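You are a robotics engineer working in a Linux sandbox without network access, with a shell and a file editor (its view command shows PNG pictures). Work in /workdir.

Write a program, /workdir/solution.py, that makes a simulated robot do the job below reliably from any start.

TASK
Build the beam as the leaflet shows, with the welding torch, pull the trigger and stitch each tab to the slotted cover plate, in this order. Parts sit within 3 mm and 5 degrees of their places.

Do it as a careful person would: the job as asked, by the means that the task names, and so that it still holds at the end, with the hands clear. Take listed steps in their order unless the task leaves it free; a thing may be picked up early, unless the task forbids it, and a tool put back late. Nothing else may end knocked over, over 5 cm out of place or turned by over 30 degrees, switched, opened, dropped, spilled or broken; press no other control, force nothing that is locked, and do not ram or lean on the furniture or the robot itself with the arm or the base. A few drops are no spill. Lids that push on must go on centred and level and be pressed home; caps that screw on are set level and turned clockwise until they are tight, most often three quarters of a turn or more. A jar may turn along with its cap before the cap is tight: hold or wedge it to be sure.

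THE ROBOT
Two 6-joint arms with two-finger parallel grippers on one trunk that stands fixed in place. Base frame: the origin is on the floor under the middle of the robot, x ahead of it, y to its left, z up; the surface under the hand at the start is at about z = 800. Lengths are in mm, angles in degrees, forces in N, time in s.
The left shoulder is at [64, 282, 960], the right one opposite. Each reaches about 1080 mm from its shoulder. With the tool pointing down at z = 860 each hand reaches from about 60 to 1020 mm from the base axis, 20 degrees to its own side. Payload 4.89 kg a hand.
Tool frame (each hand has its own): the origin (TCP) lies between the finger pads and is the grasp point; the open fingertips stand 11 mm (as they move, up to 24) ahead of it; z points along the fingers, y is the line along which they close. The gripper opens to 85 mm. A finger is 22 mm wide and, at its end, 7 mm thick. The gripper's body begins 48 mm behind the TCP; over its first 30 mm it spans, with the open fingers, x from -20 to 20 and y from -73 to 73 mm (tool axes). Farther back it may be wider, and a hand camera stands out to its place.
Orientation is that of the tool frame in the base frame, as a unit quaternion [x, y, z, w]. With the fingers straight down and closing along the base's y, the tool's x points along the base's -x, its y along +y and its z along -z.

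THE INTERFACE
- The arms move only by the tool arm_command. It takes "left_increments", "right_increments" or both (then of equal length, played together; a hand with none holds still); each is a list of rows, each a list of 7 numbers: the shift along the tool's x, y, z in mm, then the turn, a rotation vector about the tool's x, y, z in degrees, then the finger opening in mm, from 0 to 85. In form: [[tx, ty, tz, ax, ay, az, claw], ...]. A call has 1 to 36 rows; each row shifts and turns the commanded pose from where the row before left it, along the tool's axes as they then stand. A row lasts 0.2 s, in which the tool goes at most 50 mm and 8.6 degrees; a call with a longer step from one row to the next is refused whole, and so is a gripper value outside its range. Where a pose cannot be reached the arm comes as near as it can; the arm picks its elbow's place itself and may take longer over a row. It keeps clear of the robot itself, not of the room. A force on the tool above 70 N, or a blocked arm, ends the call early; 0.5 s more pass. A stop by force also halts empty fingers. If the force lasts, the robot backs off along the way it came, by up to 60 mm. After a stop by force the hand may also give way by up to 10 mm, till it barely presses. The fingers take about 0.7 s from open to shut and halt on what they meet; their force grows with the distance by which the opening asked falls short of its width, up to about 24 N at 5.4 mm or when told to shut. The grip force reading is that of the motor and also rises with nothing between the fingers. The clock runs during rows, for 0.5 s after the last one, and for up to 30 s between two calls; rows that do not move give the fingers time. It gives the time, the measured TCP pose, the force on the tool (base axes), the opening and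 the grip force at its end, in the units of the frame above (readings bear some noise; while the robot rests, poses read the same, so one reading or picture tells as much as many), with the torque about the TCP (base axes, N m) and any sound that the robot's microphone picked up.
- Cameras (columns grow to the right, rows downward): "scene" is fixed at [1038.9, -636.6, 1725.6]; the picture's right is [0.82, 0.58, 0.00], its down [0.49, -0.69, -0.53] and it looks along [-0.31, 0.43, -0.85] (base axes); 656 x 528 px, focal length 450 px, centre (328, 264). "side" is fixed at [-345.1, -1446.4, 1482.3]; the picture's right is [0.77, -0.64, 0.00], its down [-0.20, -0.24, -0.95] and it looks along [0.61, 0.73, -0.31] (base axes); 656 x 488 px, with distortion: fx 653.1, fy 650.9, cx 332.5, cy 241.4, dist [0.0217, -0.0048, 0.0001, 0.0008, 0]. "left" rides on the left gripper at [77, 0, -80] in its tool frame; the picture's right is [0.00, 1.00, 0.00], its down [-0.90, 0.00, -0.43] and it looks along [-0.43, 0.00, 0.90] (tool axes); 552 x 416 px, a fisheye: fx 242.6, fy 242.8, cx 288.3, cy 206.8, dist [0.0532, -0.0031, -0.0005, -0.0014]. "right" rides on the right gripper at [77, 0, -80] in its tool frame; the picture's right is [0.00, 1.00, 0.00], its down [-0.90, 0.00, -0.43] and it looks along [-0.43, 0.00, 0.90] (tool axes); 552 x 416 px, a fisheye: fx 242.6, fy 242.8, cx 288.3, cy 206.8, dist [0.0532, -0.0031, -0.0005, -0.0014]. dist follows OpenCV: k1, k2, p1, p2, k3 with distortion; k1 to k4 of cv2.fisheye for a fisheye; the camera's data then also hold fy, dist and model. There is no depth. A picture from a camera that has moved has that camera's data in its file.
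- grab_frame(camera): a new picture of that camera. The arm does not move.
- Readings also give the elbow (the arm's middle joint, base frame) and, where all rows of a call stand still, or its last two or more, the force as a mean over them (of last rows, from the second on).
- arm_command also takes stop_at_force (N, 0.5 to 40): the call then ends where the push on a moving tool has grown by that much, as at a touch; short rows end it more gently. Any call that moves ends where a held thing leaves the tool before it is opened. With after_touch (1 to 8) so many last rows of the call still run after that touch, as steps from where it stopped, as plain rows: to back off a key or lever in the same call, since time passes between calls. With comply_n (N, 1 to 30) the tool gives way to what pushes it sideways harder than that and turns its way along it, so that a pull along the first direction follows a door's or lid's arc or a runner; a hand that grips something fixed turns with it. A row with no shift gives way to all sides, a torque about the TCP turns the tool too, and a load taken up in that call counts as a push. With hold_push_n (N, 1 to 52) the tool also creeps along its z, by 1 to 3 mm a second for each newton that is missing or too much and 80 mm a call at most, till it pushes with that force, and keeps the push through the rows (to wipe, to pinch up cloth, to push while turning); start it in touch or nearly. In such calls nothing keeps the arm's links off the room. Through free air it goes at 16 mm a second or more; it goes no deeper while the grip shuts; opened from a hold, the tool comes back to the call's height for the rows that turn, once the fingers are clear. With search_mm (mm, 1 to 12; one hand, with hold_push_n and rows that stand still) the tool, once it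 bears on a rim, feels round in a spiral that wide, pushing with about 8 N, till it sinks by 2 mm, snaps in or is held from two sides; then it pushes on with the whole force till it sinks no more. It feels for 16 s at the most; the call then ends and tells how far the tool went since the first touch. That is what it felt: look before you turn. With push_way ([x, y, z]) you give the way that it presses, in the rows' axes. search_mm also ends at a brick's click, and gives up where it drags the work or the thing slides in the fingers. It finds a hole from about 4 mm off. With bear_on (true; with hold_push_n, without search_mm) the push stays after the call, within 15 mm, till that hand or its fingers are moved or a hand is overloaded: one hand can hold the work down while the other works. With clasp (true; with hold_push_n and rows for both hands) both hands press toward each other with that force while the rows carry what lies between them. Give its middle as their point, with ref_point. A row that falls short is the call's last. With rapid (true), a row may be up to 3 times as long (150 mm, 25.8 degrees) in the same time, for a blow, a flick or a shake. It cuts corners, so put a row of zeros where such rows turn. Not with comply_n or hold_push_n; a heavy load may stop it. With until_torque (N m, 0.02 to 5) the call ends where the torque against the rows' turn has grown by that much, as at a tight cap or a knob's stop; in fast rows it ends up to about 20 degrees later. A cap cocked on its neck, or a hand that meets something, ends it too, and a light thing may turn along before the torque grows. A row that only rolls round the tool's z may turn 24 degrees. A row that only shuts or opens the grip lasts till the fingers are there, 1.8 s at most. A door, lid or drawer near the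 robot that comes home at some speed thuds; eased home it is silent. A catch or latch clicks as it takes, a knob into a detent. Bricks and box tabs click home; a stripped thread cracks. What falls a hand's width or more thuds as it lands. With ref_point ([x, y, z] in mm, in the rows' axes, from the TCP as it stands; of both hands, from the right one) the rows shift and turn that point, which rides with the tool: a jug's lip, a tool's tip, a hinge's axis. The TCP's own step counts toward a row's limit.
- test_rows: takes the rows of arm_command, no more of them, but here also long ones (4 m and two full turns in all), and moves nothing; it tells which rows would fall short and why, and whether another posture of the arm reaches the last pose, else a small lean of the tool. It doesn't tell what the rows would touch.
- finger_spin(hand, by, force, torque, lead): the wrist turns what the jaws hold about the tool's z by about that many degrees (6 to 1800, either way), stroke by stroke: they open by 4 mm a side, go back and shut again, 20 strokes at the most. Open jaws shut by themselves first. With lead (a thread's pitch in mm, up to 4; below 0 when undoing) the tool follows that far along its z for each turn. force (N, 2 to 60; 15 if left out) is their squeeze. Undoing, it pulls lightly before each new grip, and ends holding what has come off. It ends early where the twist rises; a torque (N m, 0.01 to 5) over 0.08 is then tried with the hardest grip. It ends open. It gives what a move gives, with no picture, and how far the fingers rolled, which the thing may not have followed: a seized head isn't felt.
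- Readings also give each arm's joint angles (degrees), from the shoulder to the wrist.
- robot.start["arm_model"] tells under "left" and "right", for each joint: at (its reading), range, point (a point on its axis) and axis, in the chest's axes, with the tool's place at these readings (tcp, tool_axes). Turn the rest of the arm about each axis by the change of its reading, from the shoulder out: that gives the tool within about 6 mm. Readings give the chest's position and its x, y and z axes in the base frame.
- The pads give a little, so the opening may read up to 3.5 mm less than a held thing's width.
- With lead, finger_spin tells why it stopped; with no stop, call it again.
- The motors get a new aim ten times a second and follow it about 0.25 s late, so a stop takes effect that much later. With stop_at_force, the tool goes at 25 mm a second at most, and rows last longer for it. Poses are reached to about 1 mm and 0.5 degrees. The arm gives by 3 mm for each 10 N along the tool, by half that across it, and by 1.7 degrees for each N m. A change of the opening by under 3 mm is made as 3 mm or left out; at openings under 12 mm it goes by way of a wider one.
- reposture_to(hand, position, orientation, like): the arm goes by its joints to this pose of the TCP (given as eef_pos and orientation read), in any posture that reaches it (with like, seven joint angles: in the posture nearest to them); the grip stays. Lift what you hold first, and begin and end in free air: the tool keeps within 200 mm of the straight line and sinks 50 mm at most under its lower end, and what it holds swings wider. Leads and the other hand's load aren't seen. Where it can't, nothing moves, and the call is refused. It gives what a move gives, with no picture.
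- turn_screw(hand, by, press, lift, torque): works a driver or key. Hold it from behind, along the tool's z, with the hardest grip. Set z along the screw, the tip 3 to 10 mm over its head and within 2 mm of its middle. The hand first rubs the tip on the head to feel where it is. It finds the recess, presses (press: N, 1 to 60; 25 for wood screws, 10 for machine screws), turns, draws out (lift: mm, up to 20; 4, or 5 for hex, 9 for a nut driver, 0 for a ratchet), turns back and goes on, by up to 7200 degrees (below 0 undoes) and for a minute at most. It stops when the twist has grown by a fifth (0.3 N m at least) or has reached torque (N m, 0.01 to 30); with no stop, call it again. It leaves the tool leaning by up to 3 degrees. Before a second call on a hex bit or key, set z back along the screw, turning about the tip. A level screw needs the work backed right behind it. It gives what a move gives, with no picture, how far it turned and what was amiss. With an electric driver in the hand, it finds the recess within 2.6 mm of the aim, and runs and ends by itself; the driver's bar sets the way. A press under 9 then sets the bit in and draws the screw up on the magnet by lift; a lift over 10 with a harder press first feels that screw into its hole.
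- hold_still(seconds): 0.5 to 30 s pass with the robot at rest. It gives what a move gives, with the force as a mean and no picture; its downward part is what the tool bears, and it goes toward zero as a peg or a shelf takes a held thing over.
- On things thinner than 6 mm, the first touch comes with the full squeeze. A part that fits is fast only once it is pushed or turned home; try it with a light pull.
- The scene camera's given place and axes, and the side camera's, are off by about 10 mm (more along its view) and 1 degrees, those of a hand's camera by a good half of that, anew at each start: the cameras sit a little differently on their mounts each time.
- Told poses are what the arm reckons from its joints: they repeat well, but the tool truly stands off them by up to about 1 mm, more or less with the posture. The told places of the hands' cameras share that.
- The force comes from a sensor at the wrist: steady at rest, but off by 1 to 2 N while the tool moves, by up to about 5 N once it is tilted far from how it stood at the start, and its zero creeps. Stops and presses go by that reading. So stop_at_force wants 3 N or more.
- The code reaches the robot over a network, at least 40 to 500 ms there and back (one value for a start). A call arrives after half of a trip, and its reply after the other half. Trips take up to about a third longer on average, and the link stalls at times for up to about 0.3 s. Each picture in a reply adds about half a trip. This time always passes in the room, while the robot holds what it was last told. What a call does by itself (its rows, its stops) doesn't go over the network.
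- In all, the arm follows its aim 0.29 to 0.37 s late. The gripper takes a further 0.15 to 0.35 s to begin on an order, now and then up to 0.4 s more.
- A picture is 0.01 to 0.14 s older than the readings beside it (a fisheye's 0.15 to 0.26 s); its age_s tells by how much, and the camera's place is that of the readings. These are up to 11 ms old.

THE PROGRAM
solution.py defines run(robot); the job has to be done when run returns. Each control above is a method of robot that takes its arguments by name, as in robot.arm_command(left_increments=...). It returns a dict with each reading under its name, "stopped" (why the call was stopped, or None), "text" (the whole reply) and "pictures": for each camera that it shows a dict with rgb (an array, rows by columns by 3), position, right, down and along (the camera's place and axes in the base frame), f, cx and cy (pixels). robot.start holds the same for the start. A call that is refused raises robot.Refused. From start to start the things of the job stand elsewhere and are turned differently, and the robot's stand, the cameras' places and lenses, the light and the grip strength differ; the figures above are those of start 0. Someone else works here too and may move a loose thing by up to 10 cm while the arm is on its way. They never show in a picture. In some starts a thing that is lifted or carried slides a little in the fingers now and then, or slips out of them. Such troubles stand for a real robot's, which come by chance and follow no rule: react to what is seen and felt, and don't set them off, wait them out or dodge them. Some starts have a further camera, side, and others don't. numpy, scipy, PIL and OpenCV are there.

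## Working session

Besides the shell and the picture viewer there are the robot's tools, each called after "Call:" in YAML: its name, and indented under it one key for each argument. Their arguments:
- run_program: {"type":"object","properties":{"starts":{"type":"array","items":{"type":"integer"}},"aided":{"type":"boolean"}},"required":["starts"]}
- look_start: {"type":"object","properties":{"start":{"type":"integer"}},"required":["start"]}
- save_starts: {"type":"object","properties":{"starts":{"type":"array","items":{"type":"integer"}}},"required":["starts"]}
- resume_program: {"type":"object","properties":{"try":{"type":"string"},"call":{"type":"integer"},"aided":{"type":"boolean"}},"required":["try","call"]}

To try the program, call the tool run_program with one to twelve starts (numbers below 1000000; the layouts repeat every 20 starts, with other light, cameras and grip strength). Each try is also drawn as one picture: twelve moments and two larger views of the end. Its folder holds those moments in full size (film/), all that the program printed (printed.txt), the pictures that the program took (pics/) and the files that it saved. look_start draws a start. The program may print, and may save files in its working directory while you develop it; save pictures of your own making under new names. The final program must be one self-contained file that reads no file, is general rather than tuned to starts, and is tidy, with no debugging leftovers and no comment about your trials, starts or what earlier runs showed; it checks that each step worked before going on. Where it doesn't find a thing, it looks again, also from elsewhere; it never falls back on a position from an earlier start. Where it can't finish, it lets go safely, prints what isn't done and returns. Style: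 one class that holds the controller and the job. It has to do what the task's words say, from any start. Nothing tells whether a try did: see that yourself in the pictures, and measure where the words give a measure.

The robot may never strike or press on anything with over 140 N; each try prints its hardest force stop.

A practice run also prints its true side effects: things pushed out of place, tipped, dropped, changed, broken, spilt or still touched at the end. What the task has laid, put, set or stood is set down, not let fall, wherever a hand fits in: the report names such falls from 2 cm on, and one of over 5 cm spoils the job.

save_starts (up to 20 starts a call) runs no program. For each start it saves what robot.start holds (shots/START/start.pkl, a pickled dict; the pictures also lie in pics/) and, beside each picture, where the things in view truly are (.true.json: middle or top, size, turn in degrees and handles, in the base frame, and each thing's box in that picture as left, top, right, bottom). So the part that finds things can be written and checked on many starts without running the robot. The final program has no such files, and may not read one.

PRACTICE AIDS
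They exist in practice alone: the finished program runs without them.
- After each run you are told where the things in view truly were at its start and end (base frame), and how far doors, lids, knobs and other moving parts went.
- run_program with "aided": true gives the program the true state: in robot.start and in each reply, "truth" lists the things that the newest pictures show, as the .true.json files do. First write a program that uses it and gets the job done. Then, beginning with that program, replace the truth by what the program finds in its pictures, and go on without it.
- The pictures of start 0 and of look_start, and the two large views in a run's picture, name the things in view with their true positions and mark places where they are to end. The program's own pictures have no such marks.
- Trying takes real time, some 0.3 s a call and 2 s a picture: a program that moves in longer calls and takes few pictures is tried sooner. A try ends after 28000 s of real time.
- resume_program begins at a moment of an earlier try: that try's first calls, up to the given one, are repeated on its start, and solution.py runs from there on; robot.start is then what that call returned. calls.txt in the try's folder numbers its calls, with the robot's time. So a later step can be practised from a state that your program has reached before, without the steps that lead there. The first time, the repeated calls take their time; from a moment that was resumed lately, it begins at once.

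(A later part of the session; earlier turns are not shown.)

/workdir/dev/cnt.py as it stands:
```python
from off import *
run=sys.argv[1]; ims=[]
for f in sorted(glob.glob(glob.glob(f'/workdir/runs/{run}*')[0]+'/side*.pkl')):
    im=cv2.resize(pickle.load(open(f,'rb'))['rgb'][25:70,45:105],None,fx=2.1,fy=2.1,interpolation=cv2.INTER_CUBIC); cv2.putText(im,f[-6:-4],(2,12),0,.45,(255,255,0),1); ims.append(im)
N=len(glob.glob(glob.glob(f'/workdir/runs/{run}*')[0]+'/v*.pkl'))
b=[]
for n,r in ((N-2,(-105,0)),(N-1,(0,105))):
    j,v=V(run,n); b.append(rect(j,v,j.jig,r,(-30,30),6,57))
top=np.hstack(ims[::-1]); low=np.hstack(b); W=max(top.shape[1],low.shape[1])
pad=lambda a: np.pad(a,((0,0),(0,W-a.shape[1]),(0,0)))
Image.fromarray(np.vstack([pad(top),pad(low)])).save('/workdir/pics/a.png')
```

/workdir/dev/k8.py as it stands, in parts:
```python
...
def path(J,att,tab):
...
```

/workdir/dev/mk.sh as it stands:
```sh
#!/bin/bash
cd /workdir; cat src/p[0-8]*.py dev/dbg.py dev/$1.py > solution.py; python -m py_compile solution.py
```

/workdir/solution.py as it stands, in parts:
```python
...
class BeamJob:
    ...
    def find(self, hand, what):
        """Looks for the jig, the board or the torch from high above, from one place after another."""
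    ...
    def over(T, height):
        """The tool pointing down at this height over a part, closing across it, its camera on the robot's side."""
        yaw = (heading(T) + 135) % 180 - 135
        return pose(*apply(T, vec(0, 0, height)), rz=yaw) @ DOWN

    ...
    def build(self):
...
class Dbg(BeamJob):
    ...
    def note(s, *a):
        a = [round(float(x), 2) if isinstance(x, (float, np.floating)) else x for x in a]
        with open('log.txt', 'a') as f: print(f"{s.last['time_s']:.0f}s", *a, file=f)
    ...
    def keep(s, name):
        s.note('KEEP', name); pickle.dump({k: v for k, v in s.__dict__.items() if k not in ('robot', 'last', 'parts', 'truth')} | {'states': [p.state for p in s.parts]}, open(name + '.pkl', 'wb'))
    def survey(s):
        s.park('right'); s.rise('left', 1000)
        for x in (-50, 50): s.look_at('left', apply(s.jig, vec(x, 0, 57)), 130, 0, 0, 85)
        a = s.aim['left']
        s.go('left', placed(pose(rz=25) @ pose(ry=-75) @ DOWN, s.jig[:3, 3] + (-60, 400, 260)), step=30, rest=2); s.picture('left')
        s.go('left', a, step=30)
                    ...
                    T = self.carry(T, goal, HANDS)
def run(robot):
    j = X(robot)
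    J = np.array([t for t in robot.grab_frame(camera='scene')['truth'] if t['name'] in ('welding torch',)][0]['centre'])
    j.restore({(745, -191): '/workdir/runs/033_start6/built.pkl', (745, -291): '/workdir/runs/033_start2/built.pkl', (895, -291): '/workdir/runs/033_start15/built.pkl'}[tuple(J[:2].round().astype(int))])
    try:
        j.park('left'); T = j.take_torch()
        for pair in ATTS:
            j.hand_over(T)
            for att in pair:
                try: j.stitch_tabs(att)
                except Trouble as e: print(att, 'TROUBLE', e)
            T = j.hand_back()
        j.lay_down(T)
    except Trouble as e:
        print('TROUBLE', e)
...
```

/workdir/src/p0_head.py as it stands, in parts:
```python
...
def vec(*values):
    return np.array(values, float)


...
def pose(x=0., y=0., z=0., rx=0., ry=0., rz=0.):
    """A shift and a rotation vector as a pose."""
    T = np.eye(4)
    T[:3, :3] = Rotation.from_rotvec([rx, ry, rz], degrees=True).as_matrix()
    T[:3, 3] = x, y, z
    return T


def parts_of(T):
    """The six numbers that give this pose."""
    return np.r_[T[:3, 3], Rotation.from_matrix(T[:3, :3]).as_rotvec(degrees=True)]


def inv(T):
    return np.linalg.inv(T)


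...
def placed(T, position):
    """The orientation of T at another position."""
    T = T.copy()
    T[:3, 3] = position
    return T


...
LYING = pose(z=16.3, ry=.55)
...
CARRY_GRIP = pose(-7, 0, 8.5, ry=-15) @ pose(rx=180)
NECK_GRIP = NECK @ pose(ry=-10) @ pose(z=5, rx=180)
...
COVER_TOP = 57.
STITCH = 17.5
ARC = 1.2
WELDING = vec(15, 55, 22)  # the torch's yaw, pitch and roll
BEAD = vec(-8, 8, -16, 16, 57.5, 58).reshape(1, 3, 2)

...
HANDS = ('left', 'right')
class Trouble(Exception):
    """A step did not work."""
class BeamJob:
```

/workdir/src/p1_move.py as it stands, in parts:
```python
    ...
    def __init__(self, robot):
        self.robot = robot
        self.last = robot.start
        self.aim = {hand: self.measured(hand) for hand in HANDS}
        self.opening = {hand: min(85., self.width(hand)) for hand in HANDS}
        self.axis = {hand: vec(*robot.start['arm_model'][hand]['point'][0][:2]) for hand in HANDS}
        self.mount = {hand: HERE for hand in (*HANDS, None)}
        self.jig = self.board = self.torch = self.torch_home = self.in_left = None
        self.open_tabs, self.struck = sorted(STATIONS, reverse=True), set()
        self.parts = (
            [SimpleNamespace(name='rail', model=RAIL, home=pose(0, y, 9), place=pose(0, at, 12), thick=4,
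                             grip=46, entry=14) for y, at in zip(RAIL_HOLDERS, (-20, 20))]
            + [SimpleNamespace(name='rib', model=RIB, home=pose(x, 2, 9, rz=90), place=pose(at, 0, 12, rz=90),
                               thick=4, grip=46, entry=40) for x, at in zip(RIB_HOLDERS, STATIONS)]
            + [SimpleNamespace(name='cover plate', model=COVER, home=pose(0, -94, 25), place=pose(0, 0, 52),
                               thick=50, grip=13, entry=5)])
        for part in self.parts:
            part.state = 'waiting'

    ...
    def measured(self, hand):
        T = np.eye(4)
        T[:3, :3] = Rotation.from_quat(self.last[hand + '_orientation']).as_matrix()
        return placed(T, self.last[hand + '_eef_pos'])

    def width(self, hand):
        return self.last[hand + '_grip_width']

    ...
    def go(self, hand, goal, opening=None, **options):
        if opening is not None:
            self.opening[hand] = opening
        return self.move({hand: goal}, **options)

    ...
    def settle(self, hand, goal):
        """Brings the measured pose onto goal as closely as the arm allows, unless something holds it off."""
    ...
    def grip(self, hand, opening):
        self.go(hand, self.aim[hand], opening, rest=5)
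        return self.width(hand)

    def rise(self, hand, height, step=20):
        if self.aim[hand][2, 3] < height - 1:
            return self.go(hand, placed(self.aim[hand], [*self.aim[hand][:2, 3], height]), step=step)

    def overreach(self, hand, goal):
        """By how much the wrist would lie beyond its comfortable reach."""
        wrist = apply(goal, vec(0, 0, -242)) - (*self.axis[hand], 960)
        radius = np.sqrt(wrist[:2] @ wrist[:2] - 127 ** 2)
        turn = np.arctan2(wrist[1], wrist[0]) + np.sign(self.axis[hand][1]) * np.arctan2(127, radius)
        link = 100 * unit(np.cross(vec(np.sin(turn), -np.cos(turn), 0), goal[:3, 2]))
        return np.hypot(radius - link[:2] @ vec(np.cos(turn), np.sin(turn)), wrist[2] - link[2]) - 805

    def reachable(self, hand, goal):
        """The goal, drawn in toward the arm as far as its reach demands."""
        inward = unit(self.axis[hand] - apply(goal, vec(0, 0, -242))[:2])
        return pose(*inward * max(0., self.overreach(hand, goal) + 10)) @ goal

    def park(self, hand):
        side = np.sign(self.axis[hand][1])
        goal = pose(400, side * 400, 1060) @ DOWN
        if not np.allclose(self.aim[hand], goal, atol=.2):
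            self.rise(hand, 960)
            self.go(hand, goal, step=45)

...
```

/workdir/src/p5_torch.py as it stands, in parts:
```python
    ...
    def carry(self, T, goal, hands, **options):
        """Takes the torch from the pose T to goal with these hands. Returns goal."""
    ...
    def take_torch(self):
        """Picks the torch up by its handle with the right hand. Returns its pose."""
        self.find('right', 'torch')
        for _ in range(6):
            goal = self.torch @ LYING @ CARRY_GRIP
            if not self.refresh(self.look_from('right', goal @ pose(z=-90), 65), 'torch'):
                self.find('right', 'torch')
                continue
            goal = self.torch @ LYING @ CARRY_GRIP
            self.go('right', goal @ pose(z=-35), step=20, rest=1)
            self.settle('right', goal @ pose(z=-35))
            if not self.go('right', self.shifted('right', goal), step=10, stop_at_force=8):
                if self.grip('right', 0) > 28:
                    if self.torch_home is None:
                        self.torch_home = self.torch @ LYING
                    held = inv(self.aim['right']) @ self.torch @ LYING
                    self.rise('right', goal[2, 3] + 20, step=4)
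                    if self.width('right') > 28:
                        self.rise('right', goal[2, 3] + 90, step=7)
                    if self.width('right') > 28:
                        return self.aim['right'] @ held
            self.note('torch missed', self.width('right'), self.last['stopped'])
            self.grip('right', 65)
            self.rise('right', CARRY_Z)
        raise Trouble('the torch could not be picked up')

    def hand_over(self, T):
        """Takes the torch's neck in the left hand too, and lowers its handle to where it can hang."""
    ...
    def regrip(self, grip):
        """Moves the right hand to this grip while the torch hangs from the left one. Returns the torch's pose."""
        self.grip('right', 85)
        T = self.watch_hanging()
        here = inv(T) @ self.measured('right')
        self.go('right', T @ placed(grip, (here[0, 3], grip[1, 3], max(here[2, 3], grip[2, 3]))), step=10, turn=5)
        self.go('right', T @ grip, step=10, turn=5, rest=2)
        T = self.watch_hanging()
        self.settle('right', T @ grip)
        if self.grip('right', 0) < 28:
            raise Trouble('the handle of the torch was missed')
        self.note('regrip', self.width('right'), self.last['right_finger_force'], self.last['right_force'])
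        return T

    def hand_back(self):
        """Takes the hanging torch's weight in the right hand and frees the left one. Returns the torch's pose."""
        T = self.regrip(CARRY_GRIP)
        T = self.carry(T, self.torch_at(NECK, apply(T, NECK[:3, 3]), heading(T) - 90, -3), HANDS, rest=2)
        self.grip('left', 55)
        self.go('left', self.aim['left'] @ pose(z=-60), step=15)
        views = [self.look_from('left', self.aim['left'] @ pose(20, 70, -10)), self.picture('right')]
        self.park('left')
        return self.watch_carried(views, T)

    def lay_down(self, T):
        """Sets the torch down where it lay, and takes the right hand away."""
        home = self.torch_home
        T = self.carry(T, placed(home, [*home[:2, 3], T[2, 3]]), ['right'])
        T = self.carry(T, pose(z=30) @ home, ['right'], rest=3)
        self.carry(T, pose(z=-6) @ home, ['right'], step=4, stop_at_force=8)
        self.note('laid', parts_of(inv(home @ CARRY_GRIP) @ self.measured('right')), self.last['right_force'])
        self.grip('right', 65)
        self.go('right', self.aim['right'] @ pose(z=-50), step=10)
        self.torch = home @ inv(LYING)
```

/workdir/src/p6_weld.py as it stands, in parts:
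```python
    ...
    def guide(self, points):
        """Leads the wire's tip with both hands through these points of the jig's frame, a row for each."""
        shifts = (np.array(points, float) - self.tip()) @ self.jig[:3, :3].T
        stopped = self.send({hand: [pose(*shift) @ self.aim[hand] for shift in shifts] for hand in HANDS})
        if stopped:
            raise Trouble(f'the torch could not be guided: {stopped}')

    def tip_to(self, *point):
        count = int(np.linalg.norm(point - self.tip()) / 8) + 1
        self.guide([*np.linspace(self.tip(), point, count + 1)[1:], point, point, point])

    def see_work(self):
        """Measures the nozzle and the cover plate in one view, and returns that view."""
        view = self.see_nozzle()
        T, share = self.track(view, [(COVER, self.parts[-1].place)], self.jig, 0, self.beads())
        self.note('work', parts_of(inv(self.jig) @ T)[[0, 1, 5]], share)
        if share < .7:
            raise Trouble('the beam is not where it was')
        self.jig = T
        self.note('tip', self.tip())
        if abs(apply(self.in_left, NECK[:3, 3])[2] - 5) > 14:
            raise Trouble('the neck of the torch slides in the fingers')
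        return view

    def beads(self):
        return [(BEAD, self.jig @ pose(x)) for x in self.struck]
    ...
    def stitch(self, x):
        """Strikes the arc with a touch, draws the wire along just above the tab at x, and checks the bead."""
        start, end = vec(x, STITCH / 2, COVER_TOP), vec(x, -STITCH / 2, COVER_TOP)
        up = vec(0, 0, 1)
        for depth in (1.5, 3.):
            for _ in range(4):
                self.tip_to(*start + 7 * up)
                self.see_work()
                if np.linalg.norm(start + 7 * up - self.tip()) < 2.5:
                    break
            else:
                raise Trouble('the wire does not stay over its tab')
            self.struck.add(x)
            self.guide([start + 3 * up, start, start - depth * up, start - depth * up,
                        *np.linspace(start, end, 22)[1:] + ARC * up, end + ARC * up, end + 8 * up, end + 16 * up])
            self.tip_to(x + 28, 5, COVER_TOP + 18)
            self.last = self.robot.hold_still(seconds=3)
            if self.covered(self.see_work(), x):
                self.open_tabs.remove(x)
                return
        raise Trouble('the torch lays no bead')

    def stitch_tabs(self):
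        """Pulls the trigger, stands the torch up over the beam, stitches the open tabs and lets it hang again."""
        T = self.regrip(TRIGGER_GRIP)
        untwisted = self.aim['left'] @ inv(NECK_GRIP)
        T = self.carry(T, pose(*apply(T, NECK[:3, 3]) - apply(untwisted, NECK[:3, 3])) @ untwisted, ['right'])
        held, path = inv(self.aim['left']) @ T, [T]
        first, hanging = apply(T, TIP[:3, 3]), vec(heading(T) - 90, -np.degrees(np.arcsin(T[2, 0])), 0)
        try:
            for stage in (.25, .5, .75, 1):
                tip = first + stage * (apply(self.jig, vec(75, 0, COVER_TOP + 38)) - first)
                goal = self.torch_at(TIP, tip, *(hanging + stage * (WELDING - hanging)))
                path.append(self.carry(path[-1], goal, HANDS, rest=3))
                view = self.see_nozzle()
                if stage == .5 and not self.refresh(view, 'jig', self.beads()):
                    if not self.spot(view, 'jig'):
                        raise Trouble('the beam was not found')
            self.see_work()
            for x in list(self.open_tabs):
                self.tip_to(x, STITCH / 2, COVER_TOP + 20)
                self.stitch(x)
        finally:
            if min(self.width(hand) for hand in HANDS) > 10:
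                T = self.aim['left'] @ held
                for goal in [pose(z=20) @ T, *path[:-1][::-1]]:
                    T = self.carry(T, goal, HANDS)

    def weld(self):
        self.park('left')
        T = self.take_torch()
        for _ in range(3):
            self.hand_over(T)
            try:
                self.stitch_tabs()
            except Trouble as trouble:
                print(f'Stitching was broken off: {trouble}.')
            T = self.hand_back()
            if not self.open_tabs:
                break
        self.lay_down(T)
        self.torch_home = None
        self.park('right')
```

Call:
resume_program:
  try: "033_start2"
  call: 212
  aided: true

```text
start 2: the program ran to its end; ended at 1216 s after 329 calls; force stops 0; side effects: none; picture: runs/056_start2/film.png
truly, at the start (base frame, mm): long notched rail middle [601.0, 245.0, 829.0], turned 1.0 degrees; long notched rail middle [602.0, 205.0, 829.0], turned 1.0 degrees; short cross rib middle [522.0, 134.0, 831.0], turned -89.0 degrees; short cross rib middle [576.0, 135.0, 831.0], turned -89.0 degrees; short cross rib middle [630.0, 135.0, 831.0], turned -89.0 degrees; short cross rib middle [684.0, 136.0, 831.0], turned -89.0 degrees; slotted cover plate middle [604.0, 39.0, 827.0], turned 1.0 degrees; welding torch middle [745.0, -291.0, 814.0], turned -144.0 degrees; beam parts board middle [603.0, 133.0, 812.0], turned -89.0 degrees; welding magnet middle [555.0, 326.0, 808.0], turned 10.0 degrees; trigger mode dial middle [730.0, 445.0, 1068.0], turned to 0.0 degrees (shut 0.0, open 70.0); steel test coupon middle [550.0, -335.0, 803.0], turned -86.0 degrees; beam jig middle [585.0, -135.0, 813.0], turned -90.0 degrees; steel test coupon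 middle [695.0, -348.0, 803.0], turned -95.0 degrees; torch trigger middle [761.0, -368.0, 815.0], slid to -0.0 (shut 0.0, open 4.0); gas nozzle middle [720.0, -117.0, 813.0], turned -144.0 degrees
truly, at the end (base frame, mm): long notched rail middle [565.0, -135.0, 832.0], turned -90.0 degrees; long notched rail middle [605.0, -135.0, 832.0], turned -90.0 degrees; short cross rib middle [585.0, -210.0, 834.0], turned 0.0 degrees; short cross rib middle [585.0, -161.0, 834.0], turned 0.0 degrees; short cross rib middle [586.0, -110.0, 834.0], turned 0.0 degrees; short cross rib middle [586.0, -61.0, 834.0], turned 0.0 degrees; slotted cover plate middle [586.0, -136.0, 854.0], turned -90.0 degrees; welding torch middle [744.0, -291.0, 814.0], turned -144.0 degrees; torch trigger middle [760.0, -368.0, 815.0], slid to -0.0 (shut 0.0, open 4.0); steel test coupon middle [695.0, -348.0, 803.0], turned -95.0 degrees; flat steel plate middle [857.0, -292.0, 803.0], turned -82.0 degrees; pliers middle [632.0, -562.0, 808.0], turned -82.0 degrees; tall steel tee joint middle [1000.0, -304.0, 858.0], turned -90.0 degrees; steel test coupon middle [550.0, -335.0, 803.0], turned -86.0 degrees; wire brush middle [545.0, -600.0, 820.0], turned 93.0 degrees; magnetic earth clamp middle [545.0, 465.0, 831.0], turned -90.0 degrees
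truly, parts that move: trigger mode dial turns from 0 (shut) to 70 (open) degrees: 0 at the start, 0 to 0 on the way, 0 at the end; torch trigger slides from 0 (shut) to 4 (open) mm: -0 at the start, -0 to 4.1 on the way, -0 at the end; gas test button slides from 0 (shut) to 4 (open) mm: -0 at the start, -0 to -0 on the way, -0 at the end
(0, 42, 25) up ypr [ 1.2 40.  19.8] el 42 L [ 1.6 -6.8 -4.2] R [-0.  -2.9  4. ] w 40.0 F [ 5.  2. 10.] [  2.  -1. -20.]
(0, 42, 25) after ypr [ 3.1 36.8 18.9] el 39 L [ 3.1  2.2 -6.9] R [ 0.7 -7.7  3.8] w 40.7 F [2. 2. 9.] [  5.  -0. -19.]
(-8, 35, 35) up ypr [-6.3 33.1 32.7] el 45 L [ 2.1  1.2 -2.5] R [-0.8 -0.5  1. ] w 40.3 F [ 2.  4. 10.] [  3.  -1. -22.]
(-8, 35, 35) after ypr [-5.7 32.5 31.6] el 44 L [ 2.3  1.7 -3.6] R [-0.9 -3.9  1.6] w 39.2 F [ 3.  3. 11.] [  4.  -1. -21.]
(-8, 45, 20) up ypr [-5.7 40.7 19.2] el 42 L [ 0.4  1.2 -2.9] R [ 0.  -7.7 -1. ] w 39.2 F [ 7.  4. 11.] [  1.  -5. -20.]
(-8, 45, 20) after ypr [-4.7 40.5 19.9] el 42 L [ 0.6  2.2 -2.5] R [ 0.5 -7.7 -2.1] w 39.2 F [ 4.  2. 11.] [  4.  -4. -21.]
(10, 42, 25) up ypr [11.  39.2 20.5] el 42 L [ 0.1  2.4 -4.6] R [ 0.9 -3.7  3.1] w 41.0 F [ 4. -0.  9.] [  2.   3. -19.]
(10, 42, 25) after ypr [10.4 40.8  5.4] el 34 L [  0.3   2.7 -12.7] R [ 1.2 -4.9 19. ] w 42.8 F [4. 2. 7.] [  3.  -2. -17.]
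(0, 30, 45) up ypr [ 1.4 28.2 34.6] el 43 L [ 0.6  0.5 -7.5] R [ 0.3 -3.8  8.9] w 42.1 F [4. 2. 9.] [  2.   4. -19.]
(0, 30, 45) after ypr [ 3.9 26.4 27.2] el 37 L [  1.2   6.8 -13.6] R [  1.  -12.7  15.3] w 40.0 F [1. 2. 6.] [  5.   2. -17.]
(0, 55, 15) up ypr [ 2.6 50.3 12.6] el 44 L [ 0.5  5.7 -4.1] R [ 0.3 -9.3 -0.5] w 38.9 F [ 8.  3. 13.] [  1.  -4. -21.]
(0, 55, 15) after ypr [ 2.4 50.6 10.5] el 43 L [ 0.7  6.2 -5.3] R [ 0.3 -8.4  1.6] w 39.2 F [ 6.  3. 11.] [  3.  -4. -19.]
```

```bash
cd /workdir; sed -i 's/^WELDING = vec(15, 55, 22)/WELDING = vec(-8, 38, 29)/' src/p0_head.py; dev/mk.sh r8
```

```text
(no output)
```

Call:
resume_program:
  try: "033_start15"
  call: 366
  aided: true

```text
start 15: the program ran to its end; ended at 1174 s after 183 calls; force stops 0; side effects: none; picture: runs/057_start15/film.png
truly, at the start (base frame, mm): long notched rail middle [765.0, 247.0, 829.0], turned 0.0 degrees; long notched rail middle [765.0, 207.0, 829.0], turned 0.0 degrees; short cross rib middle [684.0, 137.0, 831.0], turned -90.0 degrees; short cross rib middle [738.0, 137.0, 831.0], turned -90.0 degrees; short cross rib middle [792.0, 137.0, 831.0], turned -90.0 degrees; short cross rib middle [846.0, 137.0, 831.0], turned -90.0 degrees; slotted cover plate middle [765.0, 41.0, 827.0], turned 0.0 degrees; welding torch middle [895.0, -291.0, 814.0], turned -144.0 degrees; beam jig middle [735.0, -135.0, 813.0], turned -90.0 degrees; steel test coupon middle [700.0, -335.0, 803.0], turned -86.0 degrees; welding magnet middle [705.0, 326.0, 808.0], turned 10.0 degrees; magnetic earth clamp middle [695.0, 465.0, 831.0], turned -90.0 degrees; trigger mode dial middle [880.0, 445.0, 1068.0], turned to 0.0 degrees (shut 0.0, open 70.0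); gas nozzle middle [870.0, -117.0, 813.0], turned -144.0 degrees; steel test coupon middle [850.0, -356.0, 803.0], turned -109.0 degrees; beam parts board middle [765.0, 135.0, 812.0], turned -90.0 degrees
truly, at the end (base frame, mm): long notched rail middle [715.0, -136.0, 832.0], turned -90.0 degrees; long notched rail middle [755.0, -136.0, 832.0], turned -90.0 degrees; short cross rib middle [735.0, -211.0, 834.0], turned 0.0 degrees; short cross rib middle [735.0, -161.0, 834.0], turned 0.0 degrees; short cross rib middle [736.0, -111.0, 834.0], turned 0.0 degrees; short cross rib middle [736.0, -61.0, 834.0], turned 0.0 degrees; slotted cover plate middle [735.0, -136.0, 854.0], turned -90.0 degrees; welding torch middle [894.0, -291.0, 814.0], turned -144.0 degrees; beam jig middle [735.0, -135.0, 813.0], turned -90.0 degrees; gas nozzle middle [868.0, -117.0, 813.0], turned -144.0 degrees; beam parts board middle [765.0, 135.0, 812.0], turned -90.0 degrees; steel test coupon middle [700.0, -335.0, 803.0], turned -86.0 degrees; steel test coupon middle [859.0, -359.0, 803.0], turned -118.0 degrees; leaflet middle [1015.0, 110.0, 933.0], turned -90.0 degrees; torch trigger middle [910.0, -367.0, 815.0], slid to -0.0 (shut 0.0, open 4.0); flat steel plate middle [1021.0, -308.0, 803.0], turned -79.0 degrees
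truly, parts that move: trigger mode dial turns from 0 (shut) to 70 (open) degrees: 0 at the start, 0 to 0 on the way, 0 at the end; torch trigger slides from 0 (shut) to 4 (open) mm: -0 at the start, -0 to 4.1 on the way, -0 at the end; gas test button slides from 0 (shut) to 4 (open) mm: -0 at the start, -0 to -0 on the way, -0 at the end; current dial turns from 0 (shut) to 200 (open) degrees: 100 at the start, 100 to 100 on the way, 100 at the end; welder power switch turns from 0 (shut) to 90 (open) degrees: 90 at the start, 90 to 90 on the way, 90 at the end
0 [92.  8. 57.] [] noz err [ 1.29 -1.15 -0.55] elev 42.9
1 [75. 13. 57.] [] noz err [ 1.14 -1.13 -1.24] elev 42.8
2 [58.  8. 57.] [] noz err [ 0.73 -1.26 -1.11] elev 42.9
3 [42.  8. 57.] [] noz err [ 0.69 -1.03 -0.53] elev 42.7
4 [27.2   8.75 57.  ] [] noz err [ 0.34 -0.84 -1.36] elev 40.7
5 [ 8.  8. 57.] [] noz err [ 0.04 -1.24 -0.88] elev 40.0
6 [-8.  8. 57.] [] noz err [ 0.27 -1.23 -1.47] elev 38.8
7 [-25.  13.  57.] [] noz err [ 1.23 -1.   -0.63] elev 36.0
8 [-42.   8.  57.] [] noz err [ 0.58 -0.77 -1.03] elev 36.2
9 [-73.  13.  57.] [] noz err [ 0.3  -1.14 -0.19] elev 36.2
```

```bash
cd /workdir; grep -v " pic " runs/057*/log.txt | cut -c1-200 | tail -n +14; python dev/cnt.py 057
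```

```text
821s wire [ 1.61 -0.74 -0.58  1.35 -1.32 -6.12] 0.97 elev -15.61 [-1.9, -0.4, -6.0] [1.1, 0.1, -0.3] -0.77 18.8 85.2
821s watch [-0.03  0.2  -0.85  2.68 -0.97 -0.1 ] 0.81
821s    ypr [  4.35 -15.87  -6.79] H [837.74 -73.83 865.67] tip [724.19 221.14 962.98]
836s MOVE None ['heard: click'] ['stitch_tabs', 'regrip', 'grip', 'go']
836s regrip 41.2 15.0 [-0.4, 0.8, -0.4]
842s wire [ 1.23 -0.72 -0.99  4.2   0.69  0.44] 0.93 elev 2.49 [0.3, 1.7, 0.4] [-3.6, -1.4, -10.2] -0.45 16.0 40.0
848s wire [ 1.28 -0.58 -0.43  4.2  -0.4   0.49] 0.98 elev 16.57 [-1.9, 2.8, 3.1] [-1.2, -2.9, -14.3] -0.48 16.0 38.8
848s refresh jig [1.27 0.35 0.06] 0.88
853s wire [ 1.21 -0.69 -0.5   4.2  -1.53  0.84] 0.94 elev 30.38 [-4.6, 6.6, 3.5] [1.8, -6.7, -15.8] -0.33 16.0 38.8
857s wire [ 1.29 -0.69 -0.36  4.21 -2.23  1.06] 0.96 elev 43.49 [-6.9, 11.0, 1.1] [5.2, -10.0, -15.4] -0.26 16.0 39.2
857s wire [ 1.12 -0.66 -0.65  4.21 -2.15  1.02] 0.94 elev 43.56 [-6.9, 11.0, 1.1] [5.2, -10.0, -15.4] -0.26 16.0 39.2
857s work [0.57 0.31 0.08] 0.96
857s tip [ 80.21   4.48 101.49]
857s   lag [ 2.24 -2.58 -2.15] [-2.53  4.04  5.23]
857s   truth ('welding torch', [760.0, -209.0, 1032.0]) ('gas nozzle', [746.0, -73.0, 923.0]) noz err [ 0.35 -1.16 -0.2 ]
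866s wire [ 1.37 -0.62 -0.21  4.21 -2.32  0.94] 0.96 elev 43.44 [-7.4, 9.5, 2.5] [4.9, -9.8, -15.1] -0.32 15.6 39.2
868s wire [ 1.36 -0.67 -0.19  4.21 -2.3   1.03] 0.96 elev 43.45 [-7.3, 10.0, 2.4] [4.9, -9.9, -14.9] -0.26 15.6 39.2
878s wire [ 1.4  -0.69 -0.25  4.21 -2.69  1.07] 0.91 elev 42.87 [-6.8, 8.5, 1.7] [4.5, -9.5, -15.9] -0.29 15.6 39.2
885s wire [ 1.42 -0.68 -0.07  4.21 -2.29  1.04] 0.97 elev 43.42 [-7.6, 9.2, 2.2] [4.7, -9.3, -15.3] -0.27 15.6 39.2
888s wire [ 1.45 -0.66  0.11  4.2  -2.19  1.11] 0.96 elev 43.5 [-7.2, 8.6, 2.1] [4.5, -9.5, -15.0] -0.23 15.6 39.2
898s wire [ 1.56 -0.68  0.07  4.21 -2.88  1.12] 0.88 elev 42.79 [-7.1, 9.6, 1.2] [4.4, -10.0, -14.1] -0.27 15.6 39.2
905s wire [ 1.59 -0.71  0.36  4.2  -2.5   1.28] 0.95 elev 43.18 [-7.2, 8.8, 1.7] [4.2, -8.3, -13.8] -0.25 15.6 39.2
908s wire [ 1.61 -0.69  0.33  4.21 -2.55  1.2 ] 0.96 elev 43.14 [-7.6, 9.1, 1.5] [5.4, -10.0, -14.3] -0.25 15.6 39.2
914s wire [ 1.6  -0.61  0.26  4.21 -2.79  1.32] 0.92 elev 42.86 [-7.6, 9.2, 1.2] [5.1, -10.3, -14.7] -0.28 15.6 39.2
920s wire [ 1.74 -0.66  0.47  4.21 -2.86  1.3 ] 0.93 elev 42.78 [-7.5, 8.4, 1.8] [4.4, -8.4, -15.0] -0.25 15.6 39.2
923s wire [ 1.73 -0.63  0.47  4.21 -2.8   1.26] 0.9 elev 42.7 [-7.5, 8.5, 1.0] [4.9, -8.0, -14.1] -0.28 15.6 39.2
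930s wire [ 1.77 -0.59  0.66  4.21 -3.01  1.23] 0.9 elev 42.71 [-6.8, 7.9, 1.9] [4.2, -8.2, -16.0] -0.35 15.6 39.2
937s wire [ 1.81 -0.64  0.73  4.21 -2.93  1.36] 0.95 elev 42.64 [-7.3, 8.5, 2.3] [4.6, -8.1, -15.5] -0.23 15.6 39.2
940s wire [ 1.81 -0.66  0.69  4.21 -3.01  1.36] 0.93 elev 42.56 [-7.4, 8.6, 2.3] [4.5, -7.9, -15.5] -0.24 15.6 39.2
950s wire [ 1.89 -0.48  1.06  4.22 -4.98  1.52] 0.91 elev 40.69 [-7.0, 8.9, 2.1] [4.1, -9.1, -15.0] -0.3 15.6 39.2
957s wire [ 1.95 -0.54  1.22  4.22 -4.84  1.59] 0.93 elev 40.71 [-7.5, 8.8, 2.0] [5.2, -8.3, -15.0] -0.24 15.6 39.2
959s wire [ 1.96 -0.52  1.23  4.22 -4.84  1.59] 0.96 elev 40.71 [-7.8, 8.5, 2.1] [5.4, -8.2, -15.1] -0.24 15.6 39.2
969s wire [ 2.07 -0.51  1.59  4.23 -5.71  1.6 ] 0.91 elev 40.03 [-7.8, 9.3, 2.1] [5.7, -9.5, -14.3] -0.33 15.6 39.2
976s wire [ 2.11 -0.57  1.69  4.23 -5.48  1.5 ] 0.93 elev 40.27 [-8.7, 8.4, 2.5] [5.8, -7.4, -15.5] -0.3 15.6 39.2
978s wire [ 2.1  -0.56  1.61  4.23 -5.69  1.51] 0.93 elev 40.06 [-8.6, 8.4, 2.5] [5.8, -7.5, -15.5] -0.32 15.6 39.2
989s wire [ 2.24 -0.55  2.19  4.25 -7.1   1.61] 0.93 elev 38.75 [-8.4, 8.7, 2.6] [6.6, -8.5, -15.0] -0.33 15.6 39.2
995s wire [ 2.2  -0.57  2.17  4.23 -6.7   1.76] 0.91 elev 38.84 [-8.8, 9.0, 1.9] [5.6, -8.6, -14.2] -0.22 15.6 39.2
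998s wire [ 2.2  -0.58  2.27  4.23 -6.75  1.85] 0.92 elev 38.96 [-8.5, 9.2, 2.3] [5.2, -8.8, -14.8] -0.2 15.6 39.2
1009s wire [ 3.64 -0.51  7.49  4.27 -9.88  1.88] 0.92 elev 35.99 [-6.6, 6.5, 3.9] [3.9, -6.4, -17.6] -0.19 15.2 39.6
1016s wire [ 3.62 -0.6   7.97  4.26 -9.02  1.88] 0.92 elev 36.91 [-7.9, 7.3, 3.9] [6.3, -5.3, -17.0] -0.23 15.2 39.6
1019s wire [ 3.63 -0.59  7.99  4.25 -9.14  2.  ] 0.91 elev 36.77 [-7.4, 7.5, 3.0] [5.3, -5.6, -16.0] -0.21 15.2 39.6
1030s wire [ 3.68 -0.47  8.06  4.26 -9.86  1.92] 0.88 elev 36.16 [-7.9, 6.7, 3.4] [4.9, -6.2, -16.4] -0.22 15.2 39.6
1037s wire [ 3.67 -0.58  8.53  4.24 -8.76  2.01] 0.92 elev 37.04 [-7.9, 8.3, 3.6] [4.9, -6.3, -16.6] -0.16 15.2 39.6
1040s wire [ 3.69 -0.6   8.41  4.24 -8.93  2.06] 0.92 elev 36.86 [-8.3, 7.9, 3.4] [6.2, -5.9, -16.1] -0.19 15.2 39.6
1050s wire [ 3.78 -0.59  8.38  4.26 -9.77  1.97] 0.92 elev 36.25 [-8.4, 7.0, 3.6] [6.0, -5.1, -17.4] -0.22 15.2 39.6
1083s wire [ 3.   -1.13  7.9   4.67  0.66 -4.2 ] 0.89 elev -13.46 [-0.4, -1.3, -6.4] [-1.2, 0.0, -0.3] -0.7 17.6 85.2
1083s watch [-0.14  0.09 -0.88 -2.91 -1.12 -0.06] 0.84
1083s    ypr [  6.27 -16.3   -2.96] H [844.93 -73.82 873.71] tip [720.94 218.09 967.44]
1092s wire [ 2.87 -1.26  8.29  1.73 -0.4  -5.9 ] 0.88 elev -14.82 [-1.7, 0.2, -5.9] [1.4, -0.5, -0.2] -0.73 18.4 85.2
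1092s watch [-0.11  0.19 -0.94 -1.14 -1.06 -0.14] 0.81
1092s    ypr [  4.24 -17.66  -3.39] H [837.14 -73.55 868.56] tip [723.77 220.04 970.14]
1107s regrip 35.6 22.1 [1.6, -1.0, 0.1]
1122s watch [-0.8   0.17 -1.35 -3.22 -0.37  0.14] 0.72
1122s    ypr [ 3.26 -2.66  3.02] H [838.85 -85.98 930.33] tip [729.55 225.99 940.26]
1144s laid [ 1.52  1.45 -1.4   3.16  0.7  -0.23] [0.3, -0.6, -3.8]
1161s SYNC left [-1.27  0.66  1.2  -0.11 -0.12 -0.22] [-1.17  0.56  1.4  -0.11 -0.12 -0.11]
```

View /workdir/pics/a.png

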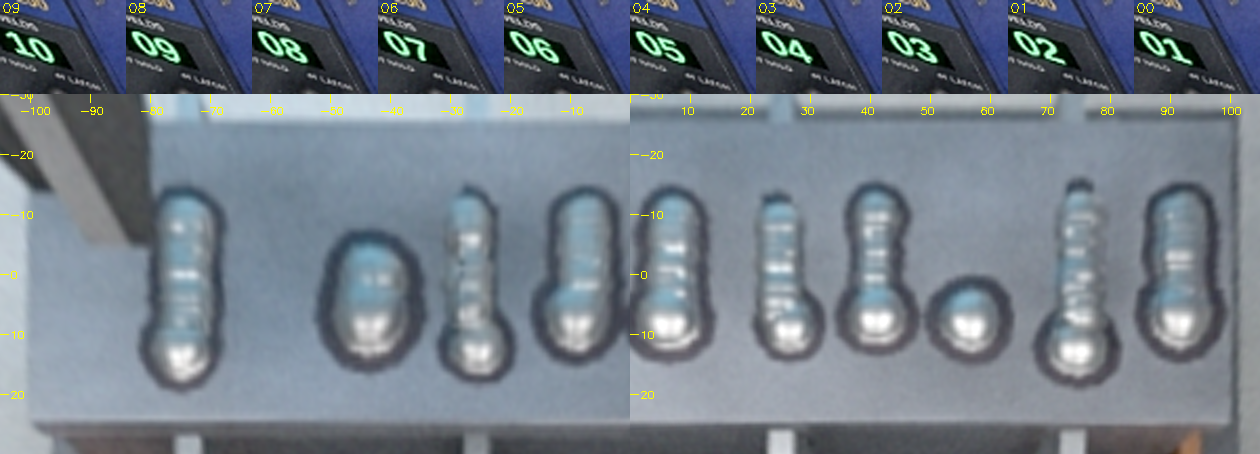

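```bash
cd /workdir; python - <<'E'
p='src/p0_head.py'; s=open(p).read()
s=s.replace("STITCH = 17.5\nARC = 1.2\n","STRIKE, FINISH = 13., -9.5  # across the plate: just beyond one end of a slot, and at the other end of its tab\n")
s=s.replace("BEAD = vec(-8, 8, -16, 16, 57.5, 58)","BEAD = vec(-8, 8, -16, 21, 57.5, 58)")
open(p,'w').write(s)

p='src/p1_move.py'; s=open(p).read()
s=s.replace("self.jig = self.board = self.torch = self.torch_home = self.in_left = None\n","self.jig = self.board = self.torch = self.torch_home = self.in_left = self.in_right = None\n")
open(p,'w').write(s)

p='src/p5_torch.py'; s=open(p).read()
s=s.replace('''                    held = inv(self.aim['right']) @ self.torch @ LYING
''','''                    self.in_right = inv(self.aim['right']) @ self.torch @ LYING
''').replace("return self.aim['right'] @ held","return self.aim['right'] @ self.in_right")
s=s.replace('''        self.settle('right', T @ grip)
''','''        self.settle('right', T @ grip)
        self.in_right = inv(grip)
''')
a=s.index("    def lay_down")
s=s[:a]+'''    def lay_down(self, T):
        """Sets the torch down where it lay, and takes the right hand away."""
        self.set_down('right', self.torch_home @ inv(T) @ self.aim['right'])
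        self.torch = self.torch_home @ inv(LYING)

    def torch_is_back(self):
        """Whether the torch is seen lying where it was taken from."""
        self.find('right', 'torch')
        off = parts_of(inv(self.torch_home) @ self.torch @ LYING)
        self.note('back', off)
        return np.linalg.norm(off[:3]) < 20 and abs(off[5]) < 6
'''
open(p,'w').write(s)

p='src/p6_weld.py'; s=open(p).read()
s=s.replace('''            raise Trouble('the neck of the torch slides in the fingers')
''','''            raise Trouble('the neck of the torch slides in the fingers')
        if self.width('right') < 37:
            raise Trouble('the trigger is no longer pulled')
''')
s=s.replace("start, end = vec(x, STITCH / 2, COVER_TOP), vec(x, -STITCH / 2, COVER_TOP)\n        up = vec(0, 0, 1)","start, end, up = vec(x, STRIKE, COVER_TOP), vec(x, FINISH, COVER_TOP), vec(0, 0, 1)")
s=s.replace('''            self.guide([start + 3 * up, start, start - depth * up, start - depth * up,
                        *np.linspace(start, end, 22)[1:] + ARC * up, end + ARC * up, end + 8 * up, end + 16 * up])
''','''            seam = np.linspace(start, end, 26) + (3.5 - depth) * up
            self.guide([start + 3 * up, start, start - depth * up, start - depth * up, *seam[1:], seam[-1],
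                        end + 8 * up, end + 16 * up])
''')
s=s.replace("self.tip_to(x, STITCH / 2, COVER_TOP + 20)","self.tip_to(x, STRIKE, COVER_TOP + 20)")
a=s.index("        finally:")
s=s[:a]+'''        finally:
            self.swing_back(held, path[:-1])

    def swing_back(self, held, path):
        """Takes the torch, held so in the left hand, back along this path to where it hangs."""
        if self.width('left') < 10:
            raise Trouble('the torch slipped out of the left hand')
        if self.width('right') < 28:
            self.grip('right', 85)
            self.go('right', self.aim['right'] @ pose(z=-70), step=15)
        T = self.aim['left'] @ held
        for goal in [pose(z=20) @ T, *path[::-1]]:
            T = self.carry(T, goal, HANDS)

    def weld(self):
        """Stitches the tabs and puts the torch back; after a mishap the torch is set down and taken anew."""
        self.park('left')
        for _ in range(5):
            try:
                T = self.take_torch()
                if self.open_tabs:
                    self.hand_over(T)
                    try:
                        self.stitch_tabs()
                    except Trouble as trouble:
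                        print(f'Stitching was broken off: {trouble}.')
                    T = self.hand_back()
                self.lay_down(T)
            except Trouble as trouble:
                print(f'The torch is set down: {trouble}.')
                self.let_go()
            if not self.open_tabs and self.torch_is_back():
                self.torch_home = None
                return
        raise Trouble('the torch could not be worked')
'''
open(p,'w').write(s)

p='src/p5_torch.py'; s=open(p).read()
s=s.replace('''        T = self.regrip(CARRY_GRIP)
''','''        if self.width('left') < 10:
            raise Trouble('the torch slipped out of the left hand')
        T = self.regrip(CARRY_GRIP)
''')
open(p,'w').write(s)

open('src/p7_job.py','w').write('''
    # ------------------------------------------------------------------ the job

    def set_down(self, hand, goal):
        """Takes the hand over the goal, lowers it till what it holds bears on something, and lets go."""
        self.rise(hand, goal[2, 3] + 90, step=10)
        self.go(hand, placed(goal, [*goal[:2, 3], self.aim[hand][2, 3]]), step=10, turn=3)
        self.go(hand, pose(z=55) @ goal, step=10, rest=3)
        self.go(hand, pose(z=-6) @ goal, step=4, stop_at_force=8)
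        self.note('set down', parts_of(inv(goal) @ self.measured(hand)), self.last[hand + '_force'])
        self.grip(hand, min(85, self.width(hand) + 30))
        self.go(hand, self.aim[hand] @ pose(z=-50), step=10)

    def let_go(self):
        """Sets down whatever is still held, a part in its holder and the torch on the table, and parks the hands."""
        holders = [hand for hand in HANDS if self.opening[hand] == 0 and self.width(hand) > 2]
        for hand in HANDS:
            if hand not in holders[:1]:
                self.grip(hand, 85 if hand == 'right' else 55)
                if self.aim[hand][2, 3] < 1050:
                    self.go(hand, self.aim[hand] @ pose(z=-60), step=15)
                self.park(hand)
        for hand in holders[:1]:
            goals = [self.over(self.board @ part.home, part.grip) for part in self.parts if part.state == 'held']
            if not goals and hand == 'right':
                goals = [self.torch_home @ inv(self.in_right)]
            goals = goals or [pose(-y / 8, y) @ self.torch_home @ NECK_GRIP for y in range(0, 400, 20)]
            goal = min(goals, key=lambda goal: max(0, self.overreach(hand, pose(z=100) @ goal)))
            self.set_down(hand, self.reachable(hand, goal))
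            self.park(hand)

    def work(self):
        """Does the job, or else lets go safely and prints what is not done."""
        try:
            self.build()
            self.weld()
            self.park('right')
            print('The beam is built, each tab is stitched and the torch is back in its place.')
        except (Trouble, self.robot.Refused) as trouble:
            undone = [f'a {part.name} is not in the beam' for part in self.parts if part.state != 'placed']
            undone += [f'{len(self.open_tabs)} tabs are not stitched'] * bool(self.open_tabs)
            undone += ['the torch may not be back in its place'] * (self.torch_home is not None)
            print(f'Stopped because {trouble}. Not done: {"; ".join(undone)}.')
            try:
                self.let_go()
            except (Trouble, self.robot.Refused) as trouble:
                print(f'The hands could not be cleared: {trouble}.')
''')
open('src/p9_run.py','w').write('''

def run(robot):
    BeamJob(robot).work()
''')
open('dev/full.py','w').write('''def run(robot):
    j = Dbg(robot)
    j.work()
    j.keep('end')
    if j.jig is not None and not any(j.opening[h] == 0 for h in HANDS):
        j.survey()
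''')
E
cat dev/mk.sh; grep -n "p\*\|p\[" dev/off.py; dev/mk.sh r5; python -c "import ast;ast.parse(open('solution.py').read())"
```

```text
#!/bin/bash
cd /workdir; cat src/p[0-8]*.py dev/dbg.py dev/$1.py > solution.py; python -m py_compile solution.py
5:_src=''.join(open(f).read() for f in sorted(glob.glob('/workdir/src/p*.py')))
25:        elif crop: im=im[crop[1]*scale:crop[3]*scale,crop[0]*scale:crop[2]*scale]
```

```bash
cd /workdir; dev/mk.sh full
```

```text
(no output)
```

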